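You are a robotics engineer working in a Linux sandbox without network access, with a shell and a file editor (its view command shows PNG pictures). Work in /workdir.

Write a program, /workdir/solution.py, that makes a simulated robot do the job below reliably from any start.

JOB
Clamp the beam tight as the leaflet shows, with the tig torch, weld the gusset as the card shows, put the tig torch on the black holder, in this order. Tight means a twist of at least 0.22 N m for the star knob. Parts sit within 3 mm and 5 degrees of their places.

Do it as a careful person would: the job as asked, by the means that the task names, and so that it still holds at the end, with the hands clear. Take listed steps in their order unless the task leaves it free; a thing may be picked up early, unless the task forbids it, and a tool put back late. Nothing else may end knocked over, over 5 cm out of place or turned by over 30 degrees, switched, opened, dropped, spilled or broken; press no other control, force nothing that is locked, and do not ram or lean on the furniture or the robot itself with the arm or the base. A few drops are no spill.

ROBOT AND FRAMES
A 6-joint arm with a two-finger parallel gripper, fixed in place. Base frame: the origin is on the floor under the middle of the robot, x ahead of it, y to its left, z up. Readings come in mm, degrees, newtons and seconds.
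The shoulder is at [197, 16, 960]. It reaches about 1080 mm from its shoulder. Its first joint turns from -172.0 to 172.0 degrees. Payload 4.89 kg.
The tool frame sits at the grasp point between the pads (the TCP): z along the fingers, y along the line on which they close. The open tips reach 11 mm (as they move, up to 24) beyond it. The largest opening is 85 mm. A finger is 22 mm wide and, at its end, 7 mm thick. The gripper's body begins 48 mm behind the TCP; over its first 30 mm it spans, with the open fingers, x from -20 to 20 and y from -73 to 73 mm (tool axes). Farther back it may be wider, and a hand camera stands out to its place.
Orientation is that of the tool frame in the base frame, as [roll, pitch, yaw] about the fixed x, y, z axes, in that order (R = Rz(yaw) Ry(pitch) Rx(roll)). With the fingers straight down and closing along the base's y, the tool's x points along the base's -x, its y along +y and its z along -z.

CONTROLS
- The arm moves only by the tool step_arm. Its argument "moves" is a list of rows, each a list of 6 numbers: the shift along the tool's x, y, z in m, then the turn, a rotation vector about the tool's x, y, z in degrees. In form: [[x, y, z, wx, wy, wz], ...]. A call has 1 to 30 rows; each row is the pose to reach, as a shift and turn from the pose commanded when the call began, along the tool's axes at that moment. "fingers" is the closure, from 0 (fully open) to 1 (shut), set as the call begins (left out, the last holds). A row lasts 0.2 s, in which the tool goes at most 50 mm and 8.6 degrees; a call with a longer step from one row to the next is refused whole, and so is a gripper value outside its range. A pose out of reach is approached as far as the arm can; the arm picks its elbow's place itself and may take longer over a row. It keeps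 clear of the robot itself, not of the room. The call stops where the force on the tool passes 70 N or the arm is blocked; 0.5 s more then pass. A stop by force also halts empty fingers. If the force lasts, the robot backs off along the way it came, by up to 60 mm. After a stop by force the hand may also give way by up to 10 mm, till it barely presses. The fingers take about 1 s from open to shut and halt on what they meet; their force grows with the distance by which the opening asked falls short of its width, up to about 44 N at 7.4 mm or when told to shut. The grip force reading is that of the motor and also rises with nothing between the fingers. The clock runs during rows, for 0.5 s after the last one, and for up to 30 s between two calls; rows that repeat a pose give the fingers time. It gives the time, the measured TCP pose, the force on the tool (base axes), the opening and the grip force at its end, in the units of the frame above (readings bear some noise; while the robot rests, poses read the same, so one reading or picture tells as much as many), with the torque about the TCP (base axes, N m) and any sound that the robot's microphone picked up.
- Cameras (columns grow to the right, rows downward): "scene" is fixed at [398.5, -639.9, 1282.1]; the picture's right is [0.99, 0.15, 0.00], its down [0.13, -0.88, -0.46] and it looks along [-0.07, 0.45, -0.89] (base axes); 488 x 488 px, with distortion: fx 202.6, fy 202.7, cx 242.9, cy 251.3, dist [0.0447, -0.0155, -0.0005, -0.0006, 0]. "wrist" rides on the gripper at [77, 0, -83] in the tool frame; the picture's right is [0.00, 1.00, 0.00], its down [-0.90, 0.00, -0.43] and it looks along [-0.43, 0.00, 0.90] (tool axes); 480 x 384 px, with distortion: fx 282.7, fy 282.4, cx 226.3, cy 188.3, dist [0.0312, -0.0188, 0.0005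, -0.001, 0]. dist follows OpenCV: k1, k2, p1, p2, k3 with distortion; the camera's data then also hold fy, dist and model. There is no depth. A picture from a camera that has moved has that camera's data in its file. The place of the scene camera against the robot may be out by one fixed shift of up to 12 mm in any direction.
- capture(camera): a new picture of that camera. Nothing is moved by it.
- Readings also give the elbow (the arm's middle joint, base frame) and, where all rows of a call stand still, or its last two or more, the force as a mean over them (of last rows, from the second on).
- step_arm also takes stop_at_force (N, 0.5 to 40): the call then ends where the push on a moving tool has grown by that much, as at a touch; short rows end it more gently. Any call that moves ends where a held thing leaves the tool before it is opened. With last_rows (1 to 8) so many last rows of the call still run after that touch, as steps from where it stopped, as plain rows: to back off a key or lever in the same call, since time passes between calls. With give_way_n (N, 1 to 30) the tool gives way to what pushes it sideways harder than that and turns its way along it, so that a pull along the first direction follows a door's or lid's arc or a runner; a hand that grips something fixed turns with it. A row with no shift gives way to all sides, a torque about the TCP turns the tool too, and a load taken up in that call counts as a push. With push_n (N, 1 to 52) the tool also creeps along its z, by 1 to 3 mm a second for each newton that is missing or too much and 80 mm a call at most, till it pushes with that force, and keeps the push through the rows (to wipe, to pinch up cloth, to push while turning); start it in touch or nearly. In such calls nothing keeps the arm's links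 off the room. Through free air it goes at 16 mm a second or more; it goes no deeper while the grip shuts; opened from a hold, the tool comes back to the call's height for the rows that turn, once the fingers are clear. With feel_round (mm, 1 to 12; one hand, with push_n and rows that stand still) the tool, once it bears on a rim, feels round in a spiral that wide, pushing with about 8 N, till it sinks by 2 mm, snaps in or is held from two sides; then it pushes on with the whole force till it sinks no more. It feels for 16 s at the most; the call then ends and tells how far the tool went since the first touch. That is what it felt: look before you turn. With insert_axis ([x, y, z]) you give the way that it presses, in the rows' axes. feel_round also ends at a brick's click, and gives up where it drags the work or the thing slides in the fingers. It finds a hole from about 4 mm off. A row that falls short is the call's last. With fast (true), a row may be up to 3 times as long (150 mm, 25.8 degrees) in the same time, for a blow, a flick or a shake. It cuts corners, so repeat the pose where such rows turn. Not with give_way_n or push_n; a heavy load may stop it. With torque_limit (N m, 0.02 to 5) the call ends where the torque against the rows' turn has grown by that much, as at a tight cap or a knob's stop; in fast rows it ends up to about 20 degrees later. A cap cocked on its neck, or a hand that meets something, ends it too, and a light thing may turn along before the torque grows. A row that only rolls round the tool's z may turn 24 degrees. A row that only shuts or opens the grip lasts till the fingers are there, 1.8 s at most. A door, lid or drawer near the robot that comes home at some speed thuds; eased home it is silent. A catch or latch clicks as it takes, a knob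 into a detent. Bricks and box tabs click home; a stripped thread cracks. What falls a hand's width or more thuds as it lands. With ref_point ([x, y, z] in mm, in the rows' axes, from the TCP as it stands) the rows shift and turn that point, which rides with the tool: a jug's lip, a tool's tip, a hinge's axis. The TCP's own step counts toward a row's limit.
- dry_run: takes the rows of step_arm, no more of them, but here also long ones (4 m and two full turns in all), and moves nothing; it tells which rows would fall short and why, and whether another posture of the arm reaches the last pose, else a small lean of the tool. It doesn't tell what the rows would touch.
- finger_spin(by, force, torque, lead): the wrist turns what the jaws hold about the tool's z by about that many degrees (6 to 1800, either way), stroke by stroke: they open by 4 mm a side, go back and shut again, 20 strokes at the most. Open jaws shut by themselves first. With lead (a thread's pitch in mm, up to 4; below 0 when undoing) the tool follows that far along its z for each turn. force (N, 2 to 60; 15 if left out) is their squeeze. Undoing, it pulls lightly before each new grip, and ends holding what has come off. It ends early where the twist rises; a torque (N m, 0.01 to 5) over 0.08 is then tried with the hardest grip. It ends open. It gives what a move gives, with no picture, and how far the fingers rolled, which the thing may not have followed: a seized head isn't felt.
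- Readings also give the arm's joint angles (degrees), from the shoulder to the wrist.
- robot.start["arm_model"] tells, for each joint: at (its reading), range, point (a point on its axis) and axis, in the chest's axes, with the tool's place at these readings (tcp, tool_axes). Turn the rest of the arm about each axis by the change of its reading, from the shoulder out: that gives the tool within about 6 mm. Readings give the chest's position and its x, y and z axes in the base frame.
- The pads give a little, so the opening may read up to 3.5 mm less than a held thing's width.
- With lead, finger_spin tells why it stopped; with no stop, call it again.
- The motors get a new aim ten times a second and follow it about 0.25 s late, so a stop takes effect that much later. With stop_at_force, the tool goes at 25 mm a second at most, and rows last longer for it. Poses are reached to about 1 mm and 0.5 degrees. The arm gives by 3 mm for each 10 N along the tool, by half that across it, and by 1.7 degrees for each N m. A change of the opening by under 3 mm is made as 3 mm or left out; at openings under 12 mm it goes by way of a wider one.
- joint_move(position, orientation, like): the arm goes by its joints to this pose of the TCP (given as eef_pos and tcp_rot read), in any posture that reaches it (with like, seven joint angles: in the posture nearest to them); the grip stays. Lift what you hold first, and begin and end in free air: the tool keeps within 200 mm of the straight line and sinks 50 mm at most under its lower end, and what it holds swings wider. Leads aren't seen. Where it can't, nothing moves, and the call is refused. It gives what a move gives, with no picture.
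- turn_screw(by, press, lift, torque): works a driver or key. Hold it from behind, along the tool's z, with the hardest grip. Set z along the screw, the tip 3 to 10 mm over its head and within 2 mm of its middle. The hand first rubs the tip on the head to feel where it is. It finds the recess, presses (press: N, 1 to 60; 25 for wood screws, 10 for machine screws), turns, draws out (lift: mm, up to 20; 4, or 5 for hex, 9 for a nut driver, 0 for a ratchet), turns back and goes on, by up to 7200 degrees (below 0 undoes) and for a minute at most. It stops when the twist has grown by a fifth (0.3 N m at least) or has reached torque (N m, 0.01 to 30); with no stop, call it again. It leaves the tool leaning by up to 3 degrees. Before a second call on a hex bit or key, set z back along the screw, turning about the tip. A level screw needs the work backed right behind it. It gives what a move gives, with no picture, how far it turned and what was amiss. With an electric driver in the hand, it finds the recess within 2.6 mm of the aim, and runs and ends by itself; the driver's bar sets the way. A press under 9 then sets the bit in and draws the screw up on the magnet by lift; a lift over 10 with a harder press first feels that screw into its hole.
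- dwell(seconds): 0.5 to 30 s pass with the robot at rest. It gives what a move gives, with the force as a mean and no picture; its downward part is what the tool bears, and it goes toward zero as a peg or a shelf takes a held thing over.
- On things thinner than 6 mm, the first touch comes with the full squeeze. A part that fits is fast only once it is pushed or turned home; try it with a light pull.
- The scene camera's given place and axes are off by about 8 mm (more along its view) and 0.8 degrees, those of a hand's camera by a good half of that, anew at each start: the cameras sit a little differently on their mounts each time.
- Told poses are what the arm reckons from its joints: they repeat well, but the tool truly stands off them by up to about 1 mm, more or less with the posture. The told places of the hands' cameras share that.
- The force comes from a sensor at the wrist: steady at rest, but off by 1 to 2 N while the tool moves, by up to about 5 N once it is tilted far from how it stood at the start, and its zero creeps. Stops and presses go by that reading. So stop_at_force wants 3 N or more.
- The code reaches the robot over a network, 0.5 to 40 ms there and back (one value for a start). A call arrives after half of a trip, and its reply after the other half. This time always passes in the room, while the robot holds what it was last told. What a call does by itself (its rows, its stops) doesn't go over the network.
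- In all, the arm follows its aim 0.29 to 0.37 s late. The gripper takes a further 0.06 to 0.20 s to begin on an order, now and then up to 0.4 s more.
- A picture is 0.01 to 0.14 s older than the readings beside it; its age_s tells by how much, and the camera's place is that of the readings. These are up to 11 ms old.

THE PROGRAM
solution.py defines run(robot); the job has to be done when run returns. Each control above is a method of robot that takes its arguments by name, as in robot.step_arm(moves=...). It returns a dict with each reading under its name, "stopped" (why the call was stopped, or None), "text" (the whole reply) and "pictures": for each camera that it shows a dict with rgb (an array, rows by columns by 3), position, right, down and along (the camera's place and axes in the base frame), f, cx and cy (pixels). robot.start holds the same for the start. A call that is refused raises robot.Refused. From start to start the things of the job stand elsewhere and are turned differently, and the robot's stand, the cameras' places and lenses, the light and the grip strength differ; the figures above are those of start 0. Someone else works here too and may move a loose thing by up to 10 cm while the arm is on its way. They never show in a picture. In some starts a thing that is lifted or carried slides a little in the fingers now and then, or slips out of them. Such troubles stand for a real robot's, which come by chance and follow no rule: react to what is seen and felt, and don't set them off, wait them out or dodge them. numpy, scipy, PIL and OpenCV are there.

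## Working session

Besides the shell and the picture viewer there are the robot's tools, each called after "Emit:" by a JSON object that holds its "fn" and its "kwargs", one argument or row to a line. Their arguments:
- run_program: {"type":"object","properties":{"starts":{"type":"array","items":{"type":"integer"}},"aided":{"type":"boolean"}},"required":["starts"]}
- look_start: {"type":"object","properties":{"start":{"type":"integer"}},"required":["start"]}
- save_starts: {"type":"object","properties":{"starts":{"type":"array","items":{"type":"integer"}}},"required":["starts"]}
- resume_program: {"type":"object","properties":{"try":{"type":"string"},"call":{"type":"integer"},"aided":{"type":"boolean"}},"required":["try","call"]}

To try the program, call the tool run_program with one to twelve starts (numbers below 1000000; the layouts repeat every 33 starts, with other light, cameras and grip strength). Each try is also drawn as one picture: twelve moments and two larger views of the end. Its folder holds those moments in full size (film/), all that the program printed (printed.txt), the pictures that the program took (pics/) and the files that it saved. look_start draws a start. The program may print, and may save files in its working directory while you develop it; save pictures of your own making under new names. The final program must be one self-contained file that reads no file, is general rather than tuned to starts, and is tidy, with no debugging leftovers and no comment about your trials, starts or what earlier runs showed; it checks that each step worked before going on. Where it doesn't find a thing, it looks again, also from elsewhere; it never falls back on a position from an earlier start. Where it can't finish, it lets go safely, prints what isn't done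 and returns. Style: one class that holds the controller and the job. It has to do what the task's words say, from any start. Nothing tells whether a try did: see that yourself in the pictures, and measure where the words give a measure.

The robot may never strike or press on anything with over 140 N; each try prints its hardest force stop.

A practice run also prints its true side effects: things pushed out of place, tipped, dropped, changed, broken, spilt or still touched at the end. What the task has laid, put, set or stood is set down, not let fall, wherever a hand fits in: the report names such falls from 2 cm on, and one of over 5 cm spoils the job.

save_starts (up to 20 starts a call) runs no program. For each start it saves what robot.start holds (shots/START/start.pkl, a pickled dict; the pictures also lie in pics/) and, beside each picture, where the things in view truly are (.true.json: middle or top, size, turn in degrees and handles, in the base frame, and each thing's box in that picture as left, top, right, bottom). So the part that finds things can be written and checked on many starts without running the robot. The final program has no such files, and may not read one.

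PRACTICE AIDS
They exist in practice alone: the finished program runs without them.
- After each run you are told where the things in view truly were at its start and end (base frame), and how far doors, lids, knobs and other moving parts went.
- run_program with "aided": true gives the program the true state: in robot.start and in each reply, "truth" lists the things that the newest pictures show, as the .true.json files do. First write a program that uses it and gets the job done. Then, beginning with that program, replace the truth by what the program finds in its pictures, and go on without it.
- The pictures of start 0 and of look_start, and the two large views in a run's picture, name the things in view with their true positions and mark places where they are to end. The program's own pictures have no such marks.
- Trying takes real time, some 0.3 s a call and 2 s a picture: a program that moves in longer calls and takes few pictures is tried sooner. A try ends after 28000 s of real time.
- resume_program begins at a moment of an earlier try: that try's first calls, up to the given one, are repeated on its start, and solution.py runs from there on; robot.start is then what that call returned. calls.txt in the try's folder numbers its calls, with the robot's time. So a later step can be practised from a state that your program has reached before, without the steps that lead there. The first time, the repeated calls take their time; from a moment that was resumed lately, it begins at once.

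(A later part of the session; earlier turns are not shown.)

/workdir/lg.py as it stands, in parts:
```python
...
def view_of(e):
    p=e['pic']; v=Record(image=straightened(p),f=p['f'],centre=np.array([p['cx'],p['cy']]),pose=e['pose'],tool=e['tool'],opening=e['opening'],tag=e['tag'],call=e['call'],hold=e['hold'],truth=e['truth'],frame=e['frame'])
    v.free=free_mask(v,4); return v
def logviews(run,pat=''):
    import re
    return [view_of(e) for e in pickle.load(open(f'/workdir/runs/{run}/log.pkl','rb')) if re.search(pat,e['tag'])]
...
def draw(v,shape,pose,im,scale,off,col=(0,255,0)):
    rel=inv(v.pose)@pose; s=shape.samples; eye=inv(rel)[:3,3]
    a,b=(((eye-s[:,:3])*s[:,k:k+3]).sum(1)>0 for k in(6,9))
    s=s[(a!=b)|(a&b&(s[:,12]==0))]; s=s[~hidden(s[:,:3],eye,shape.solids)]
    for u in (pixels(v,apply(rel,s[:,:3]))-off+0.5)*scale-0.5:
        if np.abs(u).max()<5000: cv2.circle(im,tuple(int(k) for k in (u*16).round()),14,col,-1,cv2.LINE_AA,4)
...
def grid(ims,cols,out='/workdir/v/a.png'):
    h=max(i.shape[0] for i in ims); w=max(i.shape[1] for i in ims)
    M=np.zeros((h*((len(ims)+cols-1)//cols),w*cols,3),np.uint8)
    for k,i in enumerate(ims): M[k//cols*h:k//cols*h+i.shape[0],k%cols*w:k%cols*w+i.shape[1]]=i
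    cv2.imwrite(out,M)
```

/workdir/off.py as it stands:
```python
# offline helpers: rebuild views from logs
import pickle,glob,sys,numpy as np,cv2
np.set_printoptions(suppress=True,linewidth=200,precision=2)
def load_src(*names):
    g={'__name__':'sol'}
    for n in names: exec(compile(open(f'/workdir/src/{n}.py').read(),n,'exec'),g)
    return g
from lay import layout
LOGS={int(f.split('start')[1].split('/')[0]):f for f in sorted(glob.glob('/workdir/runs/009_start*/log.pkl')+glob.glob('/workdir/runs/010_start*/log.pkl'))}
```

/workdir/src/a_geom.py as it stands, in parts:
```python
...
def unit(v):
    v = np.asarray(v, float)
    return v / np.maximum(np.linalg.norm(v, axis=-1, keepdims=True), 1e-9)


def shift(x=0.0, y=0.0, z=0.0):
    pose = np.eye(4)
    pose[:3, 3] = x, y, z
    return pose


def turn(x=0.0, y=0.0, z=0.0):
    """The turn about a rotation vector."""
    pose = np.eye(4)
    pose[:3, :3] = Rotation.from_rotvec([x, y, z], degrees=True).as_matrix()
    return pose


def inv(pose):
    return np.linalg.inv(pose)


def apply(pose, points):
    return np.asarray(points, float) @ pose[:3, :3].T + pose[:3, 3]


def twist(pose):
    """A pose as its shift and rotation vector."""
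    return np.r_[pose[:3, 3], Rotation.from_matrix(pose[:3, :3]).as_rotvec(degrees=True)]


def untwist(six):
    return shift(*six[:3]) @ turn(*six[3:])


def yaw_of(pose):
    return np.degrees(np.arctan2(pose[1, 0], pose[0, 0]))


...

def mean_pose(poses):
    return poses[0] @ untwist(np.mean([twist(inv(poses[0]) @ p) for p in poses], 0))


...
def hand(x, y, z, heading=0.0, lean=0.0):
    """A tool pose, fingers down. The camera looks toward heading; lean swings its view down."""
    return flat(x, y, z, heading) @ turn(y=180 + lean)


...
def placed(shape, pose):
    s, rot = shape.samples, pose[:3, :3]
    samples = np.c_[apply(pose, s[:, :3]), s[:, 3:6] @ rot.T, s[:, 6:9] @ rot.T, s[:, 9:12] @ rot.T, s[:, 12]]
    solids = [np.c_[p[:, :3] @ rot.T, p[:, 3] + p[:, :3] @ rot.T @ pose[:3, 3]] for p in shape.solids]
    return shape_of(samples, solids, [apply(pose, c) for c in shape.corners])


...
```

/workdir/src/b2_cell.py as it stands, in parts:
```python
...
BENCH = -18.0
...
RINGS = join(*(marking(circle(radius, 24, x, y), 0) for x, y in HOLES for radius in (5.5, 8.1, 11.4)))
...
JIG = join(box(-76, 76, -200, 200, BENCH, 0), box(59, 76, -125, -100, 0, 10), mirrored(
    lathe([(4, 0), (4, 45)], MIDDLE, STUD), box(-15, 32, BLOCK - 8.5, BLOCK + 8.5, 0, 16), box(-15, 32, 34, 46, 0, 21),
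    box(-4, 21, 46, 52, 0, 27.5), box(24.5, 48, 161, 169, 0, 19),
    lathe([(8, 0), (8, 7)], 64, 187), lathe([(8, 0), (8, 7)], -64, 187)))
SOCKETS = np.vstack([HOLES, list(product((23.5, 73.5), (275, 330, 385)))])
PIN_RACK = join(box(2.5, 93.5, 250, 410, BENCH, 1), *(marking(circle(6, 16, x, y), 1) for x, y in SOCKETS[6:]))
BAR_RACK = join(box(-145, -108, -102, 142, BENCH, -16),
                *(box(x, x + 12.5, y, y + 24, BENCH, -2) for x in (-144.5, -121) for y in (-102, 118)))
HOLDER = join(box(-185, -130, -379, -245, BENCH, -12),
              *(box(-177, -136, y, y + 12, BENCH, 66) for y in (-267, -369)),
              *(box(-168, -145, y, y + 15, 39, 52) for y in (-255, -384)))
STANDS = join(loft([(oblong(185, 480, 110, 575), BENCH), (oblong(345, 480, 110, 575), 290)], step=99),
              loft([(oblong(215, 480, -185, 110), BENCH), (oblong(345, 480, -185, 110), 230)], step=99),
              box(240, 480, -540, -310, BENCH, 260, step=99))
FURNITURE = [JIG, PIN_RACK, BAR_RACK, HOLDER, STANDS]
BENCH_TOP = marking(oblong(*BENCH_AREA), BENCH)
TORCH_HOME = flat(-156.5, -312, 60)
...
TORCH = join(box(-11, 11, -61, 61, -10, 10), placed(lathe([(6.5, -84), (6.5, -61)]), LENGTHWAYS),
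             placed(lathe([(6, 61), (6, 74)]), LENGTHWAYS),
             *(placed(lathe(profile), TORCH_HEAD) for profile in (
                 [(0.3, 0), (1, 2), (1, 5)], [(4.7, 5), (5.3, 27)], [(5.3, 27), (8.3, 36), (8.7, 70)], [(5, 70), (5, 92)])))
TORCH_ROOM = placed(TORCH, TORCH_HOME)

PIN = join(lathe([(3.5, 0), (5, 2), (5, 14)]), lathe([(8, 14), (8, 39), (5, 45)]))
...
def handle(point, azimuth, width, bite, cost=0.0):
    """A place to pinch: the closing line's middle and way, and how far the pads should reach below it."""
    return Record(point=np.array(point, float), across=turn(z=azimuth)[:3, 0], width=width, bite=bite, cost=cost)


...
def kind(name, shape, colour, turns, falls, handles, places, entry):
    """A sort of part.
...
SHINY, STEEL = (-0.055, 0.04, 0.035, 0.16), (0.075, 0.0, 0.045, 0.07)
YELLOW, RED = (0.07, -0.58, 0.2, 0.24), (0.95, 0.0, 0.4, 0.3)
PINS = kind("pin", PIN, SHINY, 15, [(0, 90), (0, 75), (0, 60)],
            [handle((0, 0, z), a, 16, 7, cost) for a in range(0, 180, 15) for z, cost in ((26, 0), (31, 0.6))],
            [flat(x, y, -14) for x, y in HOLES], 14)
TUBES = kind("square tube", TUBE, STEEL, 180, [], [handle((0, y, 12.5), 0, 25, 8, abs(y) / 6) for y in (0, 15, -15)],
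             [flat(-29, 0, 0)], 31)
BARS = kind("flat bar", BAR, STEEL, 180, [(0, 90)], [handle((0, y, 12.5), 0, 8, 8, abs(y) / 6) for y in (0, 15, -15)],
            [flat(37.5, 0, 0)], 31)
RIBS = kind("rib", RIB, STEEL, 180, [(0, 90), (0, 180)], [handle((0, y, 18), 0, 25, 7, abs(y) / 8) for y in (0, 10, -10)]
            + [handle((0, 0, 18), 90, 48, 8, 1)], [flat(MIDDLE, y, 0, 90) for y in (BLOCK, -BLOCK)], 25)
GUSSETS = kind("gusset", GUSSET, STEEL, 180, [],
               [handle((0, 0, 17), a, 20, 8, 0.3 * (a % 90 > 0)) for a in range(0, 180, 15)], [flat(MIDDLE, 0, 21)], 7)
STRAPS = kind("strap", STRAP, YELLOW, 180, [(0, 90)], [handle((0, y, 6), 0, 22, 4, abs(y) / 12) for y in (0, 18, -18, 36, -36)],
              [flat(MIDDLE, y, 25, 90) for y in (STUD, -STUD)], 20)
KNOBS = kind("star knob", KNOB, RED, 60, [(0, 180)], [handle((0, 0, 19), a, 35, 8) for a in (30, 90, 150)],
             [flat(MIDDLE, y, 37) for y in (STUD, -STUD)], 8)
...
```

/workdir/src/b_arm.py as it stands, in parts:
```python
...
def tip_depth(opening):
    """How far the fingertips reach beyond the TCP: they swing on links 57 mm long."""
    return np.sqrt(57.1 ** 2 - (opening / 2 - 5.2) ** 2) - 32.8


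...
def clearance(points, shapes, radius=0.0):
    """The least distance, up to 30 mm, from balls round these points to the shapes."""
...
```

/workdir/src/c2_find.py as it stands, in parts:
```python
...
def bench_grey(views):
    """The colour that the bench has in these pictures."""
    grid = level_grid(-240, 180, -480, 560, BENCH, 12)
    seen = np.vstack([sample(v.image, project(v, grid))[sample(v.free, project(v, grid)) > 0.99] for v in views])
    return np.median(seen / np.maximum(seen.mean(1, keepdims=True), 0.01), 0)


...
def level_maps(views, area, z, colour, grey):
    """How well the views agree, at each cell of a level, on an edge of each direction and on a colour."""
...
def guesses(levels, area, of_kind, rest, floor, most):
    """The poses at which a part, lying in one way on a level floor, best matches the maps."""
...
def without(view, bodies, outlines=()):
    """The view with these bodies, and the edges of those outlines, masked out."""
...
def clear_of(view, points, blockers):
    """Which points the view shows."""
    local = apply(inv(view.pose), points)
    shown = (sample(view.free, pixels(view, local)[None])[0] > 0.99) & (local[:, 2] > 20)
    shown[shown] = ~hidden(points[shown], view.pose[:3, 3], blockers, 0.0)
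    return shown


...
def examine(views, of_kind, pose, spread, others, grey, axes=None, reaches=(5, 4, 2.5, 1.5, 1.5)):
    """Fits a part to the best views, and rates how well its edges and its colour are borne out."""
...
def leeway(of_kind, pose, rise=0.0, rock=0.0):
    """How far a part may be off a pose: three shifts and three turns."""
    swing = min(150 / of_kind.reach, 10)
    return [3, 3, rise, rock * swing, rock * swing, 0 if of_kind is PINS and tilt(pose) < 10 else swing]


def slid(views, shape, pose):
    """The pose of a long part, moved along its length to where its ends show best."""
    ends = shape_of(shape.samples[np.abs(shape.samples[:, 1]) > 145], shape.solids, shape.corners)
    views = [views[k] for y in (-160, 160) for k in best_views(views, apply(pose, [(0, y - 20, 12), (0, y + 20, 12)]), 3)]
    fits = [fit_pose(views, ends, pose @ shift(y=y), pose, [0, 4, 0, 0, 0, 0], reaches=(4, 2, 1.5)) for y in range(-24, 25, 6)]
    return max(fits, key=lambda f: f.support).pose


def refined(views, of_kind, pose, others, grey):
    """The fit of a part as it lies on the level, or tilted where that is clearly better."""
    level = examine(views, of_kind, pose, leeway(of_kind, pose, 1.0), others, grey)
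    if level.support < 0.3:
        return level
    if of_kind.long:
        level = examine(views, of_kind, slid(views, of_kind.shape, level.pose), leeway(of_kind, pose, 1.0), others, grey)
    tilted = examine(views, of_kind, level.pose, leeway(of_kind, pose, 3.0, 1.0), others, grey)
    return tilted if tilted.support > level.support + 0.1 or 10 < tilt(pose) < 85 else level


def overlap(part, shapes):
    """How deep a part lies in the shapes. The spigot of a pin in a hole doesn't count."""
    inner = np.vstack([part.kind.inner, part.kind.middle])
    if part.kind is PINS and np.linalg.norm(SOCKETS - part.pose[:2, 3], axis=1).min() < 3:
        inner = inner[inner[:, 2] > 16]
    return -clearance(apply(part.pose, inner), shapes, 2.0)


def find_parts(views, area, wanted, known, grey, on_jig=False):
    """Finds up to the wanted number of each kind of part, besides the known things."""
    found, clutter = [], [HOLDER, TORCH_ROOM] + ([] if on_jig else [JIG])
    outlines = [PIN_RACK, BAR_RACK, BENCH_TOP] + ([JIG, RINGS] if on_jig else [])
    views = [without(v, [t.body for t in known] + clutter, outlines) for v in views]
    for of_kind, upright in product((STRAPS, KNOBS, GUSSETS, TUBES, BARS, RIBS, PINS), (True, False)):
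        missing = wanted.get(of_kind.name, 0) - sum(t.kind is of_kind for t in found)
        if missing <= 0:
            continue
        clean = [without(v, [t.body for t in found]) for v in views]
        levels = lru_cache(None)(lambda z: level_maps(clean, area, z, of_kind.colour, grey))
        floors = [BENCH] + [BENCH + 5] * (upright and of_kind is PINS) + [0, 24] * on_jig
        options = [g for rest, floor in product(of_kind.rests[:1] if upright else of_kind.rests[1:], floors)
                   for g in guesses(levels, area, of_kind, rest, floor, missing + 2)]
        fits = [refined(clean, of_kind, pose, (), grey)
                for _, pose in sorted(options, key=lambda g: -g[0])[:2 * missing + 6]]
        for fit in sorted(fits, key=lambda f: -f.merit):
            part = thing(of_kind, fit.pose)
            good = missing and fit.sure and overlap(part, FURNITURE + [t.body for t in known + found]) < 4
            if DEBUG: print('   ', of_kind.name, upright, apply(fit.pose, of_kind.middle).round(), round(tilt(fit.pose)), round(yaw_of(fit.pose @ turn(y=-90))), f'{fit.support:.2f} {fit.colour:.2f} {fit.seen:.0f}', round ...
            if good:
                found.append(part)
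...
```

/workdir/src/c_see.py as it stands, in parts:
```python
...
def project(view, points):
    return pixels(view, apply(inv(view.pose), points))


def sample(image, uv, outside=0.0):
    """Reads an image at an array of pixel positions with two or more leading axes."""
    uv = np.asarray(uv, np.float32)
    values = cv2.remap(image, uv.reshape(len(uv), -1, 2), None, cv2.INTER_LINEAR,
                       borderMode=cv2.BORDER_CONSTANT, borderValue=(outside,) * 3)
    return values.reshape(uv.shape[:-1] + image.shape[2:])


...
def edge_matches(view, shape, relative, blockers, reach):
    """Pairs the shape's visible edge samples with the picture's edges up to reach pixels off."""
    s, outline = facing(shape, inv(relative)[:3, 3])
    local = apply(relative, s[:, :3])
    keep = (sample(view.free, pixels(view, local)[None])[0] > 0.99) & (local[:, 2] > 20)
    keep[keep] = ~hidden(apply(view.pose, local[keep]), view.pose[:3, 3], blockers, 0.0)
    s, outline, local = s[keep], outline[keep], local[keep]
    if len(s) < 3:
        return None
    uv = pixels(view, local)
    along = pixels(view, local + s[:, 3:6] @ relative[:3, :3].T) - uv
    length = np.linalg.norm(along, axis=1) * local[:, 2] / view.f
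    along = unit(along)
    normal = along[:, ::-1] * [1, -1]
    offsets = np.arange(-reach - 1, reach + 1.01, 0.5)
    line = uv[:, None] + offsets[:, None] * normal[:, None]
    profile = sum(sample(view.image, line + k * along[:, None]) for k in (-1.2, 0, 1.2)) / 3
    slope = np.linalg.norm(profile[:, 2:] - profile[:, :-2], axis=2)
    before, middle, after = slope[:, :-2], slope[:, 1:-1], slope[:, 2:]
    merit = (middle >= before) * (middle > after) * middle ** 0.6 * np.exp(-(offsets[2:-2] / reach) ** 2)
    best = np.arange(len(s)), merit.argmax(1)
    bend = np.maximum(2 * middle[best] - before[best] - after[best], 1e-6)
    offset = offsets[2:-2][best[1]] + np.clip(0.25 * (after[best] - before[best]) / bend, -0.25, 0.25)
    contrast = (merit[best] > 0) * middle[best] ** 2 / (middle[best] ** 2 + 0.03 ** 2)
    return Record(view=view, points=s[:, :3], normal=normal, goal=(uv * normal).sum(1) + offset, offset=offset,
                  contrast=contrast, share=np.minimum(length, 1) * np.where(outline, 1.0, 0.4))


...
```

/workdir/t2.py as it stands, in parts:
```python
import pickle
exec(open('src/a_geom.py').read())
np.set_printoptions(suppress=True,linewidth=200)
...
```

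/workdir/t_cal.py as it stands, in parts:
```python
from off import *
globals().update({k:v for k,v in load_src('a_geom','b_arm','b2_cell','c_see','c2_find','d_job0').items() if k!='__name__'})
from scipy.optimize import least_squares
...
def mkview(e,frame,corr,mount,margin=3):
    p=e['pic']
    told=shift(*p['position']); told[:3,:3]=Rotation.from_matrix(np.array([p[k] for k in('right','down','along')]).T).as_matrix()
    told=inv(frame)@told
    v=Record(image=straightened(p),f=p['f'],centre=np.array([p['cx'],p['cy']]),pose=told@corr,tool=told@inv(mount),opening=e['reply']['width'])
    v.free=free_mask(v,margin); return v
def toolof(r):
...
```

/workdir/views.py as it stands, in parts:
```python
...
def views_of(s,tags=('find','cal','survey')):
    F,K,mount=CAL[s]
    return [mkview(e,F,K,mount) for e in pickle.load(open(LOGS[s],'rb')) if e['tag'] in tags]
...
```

```bash
cd /workdir && cp src/d_job.py src/d_job1.py && python3 - <<'EOF'
p='src/c2_find.py'; s=open(p).read()
s=s[:s.index('def refined(')]+'''def refined(views, of_kind, pose, others, grey):
    """The fit of a part as it lies on the level, or tilted where that is clearly better."""
    level = examine(views, of_kind, pose, leeway(of_kind, pose, 1.0), others, grey)
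    if level.support < 0.27:
        return level
    if of_kind.long:
        level = examine(views, of_kind, slid(views, of_kind.shape, level.pose), leeway(of_kind, pose, 1.0), others, grey)
    tilted = examine(views, of_kind, level.pose, leeway(of_kind, pose, 3.0, 1.0), others, grey)
    if 10 < tilt(pose) < 80:
        tilted.merit -= 0.06
        return tilted
    return tilted if tilted.support > level.support + 0.1 and apart(tilted.pose, level.pose)[1] > 6 else level


def dimmed(view):
    """The view without glints, which drown the faint outline of a lying pin."""
    local = cv2.medianBlur(np.clip(128 * view.image, 0, 255).astype(np.uint8), 41) / np.float32(128)
    return Record(**{**vars(view), "edges": np.minimum(view.image, 1.1 * local)})


def overlap(part, shapes):
    """How deep a part lies in the shapes. The spigot of a pin in a hole doesn't count."""
    inner = np.vstack([part.kind.inner, part.kind.middle])
    if part.kind is PINS and np.linalg.norm(SOCKETS - part.pose[:2, 3], axis=1).min() < 3:
        inner = inner[inner[:, 2] > 16]
    return -clearance(apply(part.pose, inner), shapes, 2.0)


def find_parts(views, area, wanted, known, grey, anywhere=False):
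    """Finds the wanted parts (a list of kinds) besides the known things.

    As a rule they are taken to stand on the bench; with anywhere they may as well have fallen, or lie on the jig.
    """
    found, clutter = [], [HOLDER] + [JIG] * (not anywhere)
    outlines = [PIN_RACK, BAR_RACK, BENCH_TOP] + [JIG, RINGS] * anywhere
    views = [without(v, [t.body for t in known] + clutter, outlines) for v in views]
    rounds = [slice(None)] if anywhere else [slice(1), slice(1, None)]
    for of_kind, rests in product((TORCHES, STRAPS, KNOBS, GUSSETS, TUBES, BARS, RIBS, PINS), rounds):
        missing = sum(k is of_kind for k in wanted) - sum(t.kind is of_kind for t in found)
        if missing <= 0:
            continue
        clean = [without(v, [t.body for t in found]) for v in views]
        dim = lru_cache(None)(lambda: [dimmed(v) for v in clean])
        levels = lru_cache(None)(lambda z: level_maps(clean, area, z, of_kind.colour, grey))
        floors = lambda rest: [BENCH] + [BENCH + 5] * (of_kind is PINS and tilt(rest) < 1) + [0, 24] * anywhere
        options = [g for rest in of_kind.rests[rests] for floor in floors(rest)
                   for g in guesses(levels, area, of_kind, rest, floor, missing + 2)]
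        fits = [refined(dim() if of_kind is PINS and tilt(pose) > 10 else clean, of_kind, pose, (), grey)
                for _, pose in sorted(options, key=lambda g: -g[0])[:2 * missing + 7]]
        for fit in sorted(fits, key=lambda f: -f.merit):
            part = thing(of_kind, fit.pose)
            good = missing and fit.sure and overlap(part, FIXTURES + [t.body for t in known + found]) < 4
            if DEBUG: DEBUG('   ', of_kind.name, apply(fit.pose, of_kind.middle).round(), round(tilt(fit.pose)), round(yaw_of(fit.pose @ turn(y=-90 * (tilt(fit.pose) > 10)))), f'{fit.support:.2f} {fit.colour:.2f} {fit.seen:.0f}', round(overlap(part, FIXTURES + [t.body for t in known + found]), 1), good)
            if good:
                found.append(part)
                missing -= 1
    return found
DEBUG = None
'''
open(p,'w').write(s)

p='src/c_see.py'; s=open(p).read()
s=s.replace("profile = sum(sample(view.image, line","profile = sum(sample(view.edges, line")
open(p,'w').write(s)

p='src/a_geom.py'; s=open(p).read()
s=s.replace('''def mean_pose(''','''def apart(first, second):
    """The distance and the angle between two poses."""
    return np.linalg.norm(twist(inv(first) @ second).reshape(2, 3), axis=1)


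def tilt(pose):
    """How far a pose's z axis is from the vertical."""
    return np.degrees(np.arccos(min(abs(pose[2, 2]), 1.0)))


def about(point, pose):
    """The same turn, about another point."""
    return shift(*point) @ pose @ shift(*-np.asarray(point))


def aligning(source, goal):
    """The least turn that takes one direction to another."""
    axis = np.cross(source, goal)
    return turn(*unit(axis) * np.degrees(np.arctan2(np.linalg.norm(axis), np.dot(source, goal))))


def line(start, goal, step):
    """The poses on the straight way from one pose to another, at most step mm and 6 degrees apart."""
    way = twist(inv(start) @ goal)
    count = int(max(apart(start, goal) / (step, 6))) + 1
    return [start @ untwist(way * (k + 1) / count) for k in range(count)]


def mean_pose(''')
open(p,'w').write(s)

p='src/b2_cell.py'; s=open(p).read()
s=s.replace("FURNITURE = [JIG, PIN_RACK, BAR_RACK, HOLDER, STANDS]","FIXTURES = [JIG, PIN_RACK, BAR_RACK, HOLDER]")
s=s.replace("TORCH_ROOM = placed(TORCH, TORCH_HOME)\n","")
s=s[:s.index('KIT = ')]+'''TORCHES = kind("tig torch", TORCH, BLUE, 360, [(0, 90), (0, -90)], [handle((0, y, 0), 0, 22, 8, (24 - y) / 12) for y in (24, 12, 0)],
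               [TORCH_HOME], 18)
KIT = PINS, TUBES, BARS, RIBS, GUSSETS, STRAPS, KNOBS


def thing(of_kind, pose):
    if of_kind is PINS and tilt(pose) > 10:
        pose = pose @ turn(z=np.degrees(np.arctan2(-pose[2, 1], -pose[2, 0])))
    return Record(kind=of_kind, pose=pose, body=placed(of_kind.shape, pose), measured=False)


def middle_of(part):
    return apply(part.pose, part.kind.middle)


def grips(part, skews=(0,)):
    """The ways to take a part, best first, each with the tool's pose and the part's pose in the tool.

    A skew grip comes down turned against the part, and the closing fingers draw the part square.
    """
    found = []
    for h in part.kind.handles:
        across, point = part.pose[:3, :3] @ h.across, apply(part.pose, h.point)
        if abs(across[2]) > 0.2:
            continue
        squared = about(point, aligning(across, across * [1, 1, 0])) @ part.pose
        square = np.degrees(np.arctan2(across[1], across[0])) + 90
        for flip, lean, less in product((0, 180), range(-60, 61, 10), (0, 2, 4, 6)):
            bite, sine, cosine = h.bite - less, abs(np.sin(np.radians(lean))), np.cos(np.radians(lean))
            if bite < 2:
                continue
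            inward = min(22, bite / max(sine, 1e-6)) / 2
            back = (bite - inward * sine) / cosine
            tool = hand(*point, square + flip, lean) @ shift(np.sign(lean) * (11 - inward), 0, back - tip_depth(h.width))
            found += [Record(tool=about(point, turn(z=skew)) @ tool, hold=inv(tool) @ squared, width=h.width, skew=skew,
                             cost=h.cost + 0.4 * less + (lean / 30) ** 2 + abs(skew) / 8) for skew in skews]
    return sorted(found, key=lambda g: g.cost)
'''
s=s.replace("YELLOW, RED = (0.07, -0.58, 0.2, 0.24), (0.95, 0.0, 0.4, 0.3)","YELLOW, RED, BLUE = (0.07, -0.58, 0.2, 0.24), (0.95, 0.0, 0.4, 0.3), (-0.5, 0.6, 0.4, 0.4)")
open(p,'w').write(s)
EOF
cat > t15.py <<'EOF'
from t7 import *
for s in (2,31,0,10,11,13,17,20):
    V=views_of(s,('cal','survey')); g=bench_grey(V)
    p=apply(TORCH_HOME,[(x,y,10) for x in(-6,0,6) for y in (-35,-20,0,20,35)])
    c=np.vstack([sample(v.image,project(v,p)[None])[0][clear_of(v,p,())] for v in V]); l=np.log(c/g)
    f=examine(V,TORCHES,TORCH_HOME,[3,3,2,2,2,2],[HOLDER],g)
    print(s,np.median(l[:,0]-l[:,1]),np.median(l[:,2]-l[:,1]),np.median(l[:,1]),twist(inv(TORCH_HOME)@f.pose),round(f.support,2),round(f.colour,2))
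EOF
sed -i 's/    v.free=free_mask(v,margin); return v/    v.edges=v.image; v.free=free_mask(v,margin); return v/' t_cal.py; sed -i 's/    v.free=free_mask(v,4); return v/    v.edges=v.image; v.free=free_mask(v,4); return v/' lg.py
sed -i "s/'c2_find','d_job0')/'c2_find')/" t_cal.py; python3 t15.py
```

```text
2 -0.44021723 0.60999036 -0.49305075 [-0.49  0.33 -0.66  0.2   0.48 -0.5 ] 0.47 0.1
31 -0.40435845 0.58716714 -0.47047693 [-0.62  0.44 -0.65  0.32  0.04 -0.35] 0.45 0.11
0 -0.4220267 0.597653 -0.39780748 [-0.7   0.06 -0.3   0.06  0.4  -0.36] 0.5 0.11
10 -0.44627634 0.61279726 -0.4983874 [ 0.01  0.47 -1.75  0.95 -0.38 -0.18] 0.51 0.14
11 -0.42683092 0.58583784 -0.47724354 [-0.27  0.01 -0.77  0.76 -0.05 -0.26] 0.5 0.16
13 -0.41339272 0.57751715 -0.4514114 [-0.52  0.54 -0.73  0.35  0.05 -0.5 ] 0.51 0.16
17 -0.40341341 0.5762766 -0.43754157 [-0.25  0.16 -1.08  0.52 -0.03 -0.1 ] 0.54 0.12
20 -0.4300794 0.5989619 -0.40605396 [-0.98 -0.03 -0.04  0.37  0.16 -0.5 ] 0.51 0.13
```

```bash
cd /workdir && cat > t16.py <<'EOF'
from lg import *
V=logviews('012_start7','torch'); ims=[]
f=examine(V,TORCHES,TORCH_HOME,[3,3,2,2,2,2],[HOLDER],np.ones(3)); print(twist(inv(TORCH_HOME)@f.pose),f.support)
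for v in V:
    im=np.clip(cv2.resize(v.image,None,fx=1.5,fy=1.5,interpolation=cv2.INTER_CUBIC)*190,0,255).astype(np.uint8)[...,::-1].copy()
    draw(v,TORCH,f.pose,im,1.5,np.zeros(2)); ims.append(im[::-1,::-1])
grid(ims[:4],2)
EOF
python3 t16.py
```

```text
[-0.07  0.27 -1.54  0.53 -0.12 -0.11] 0.5343764060106355
```

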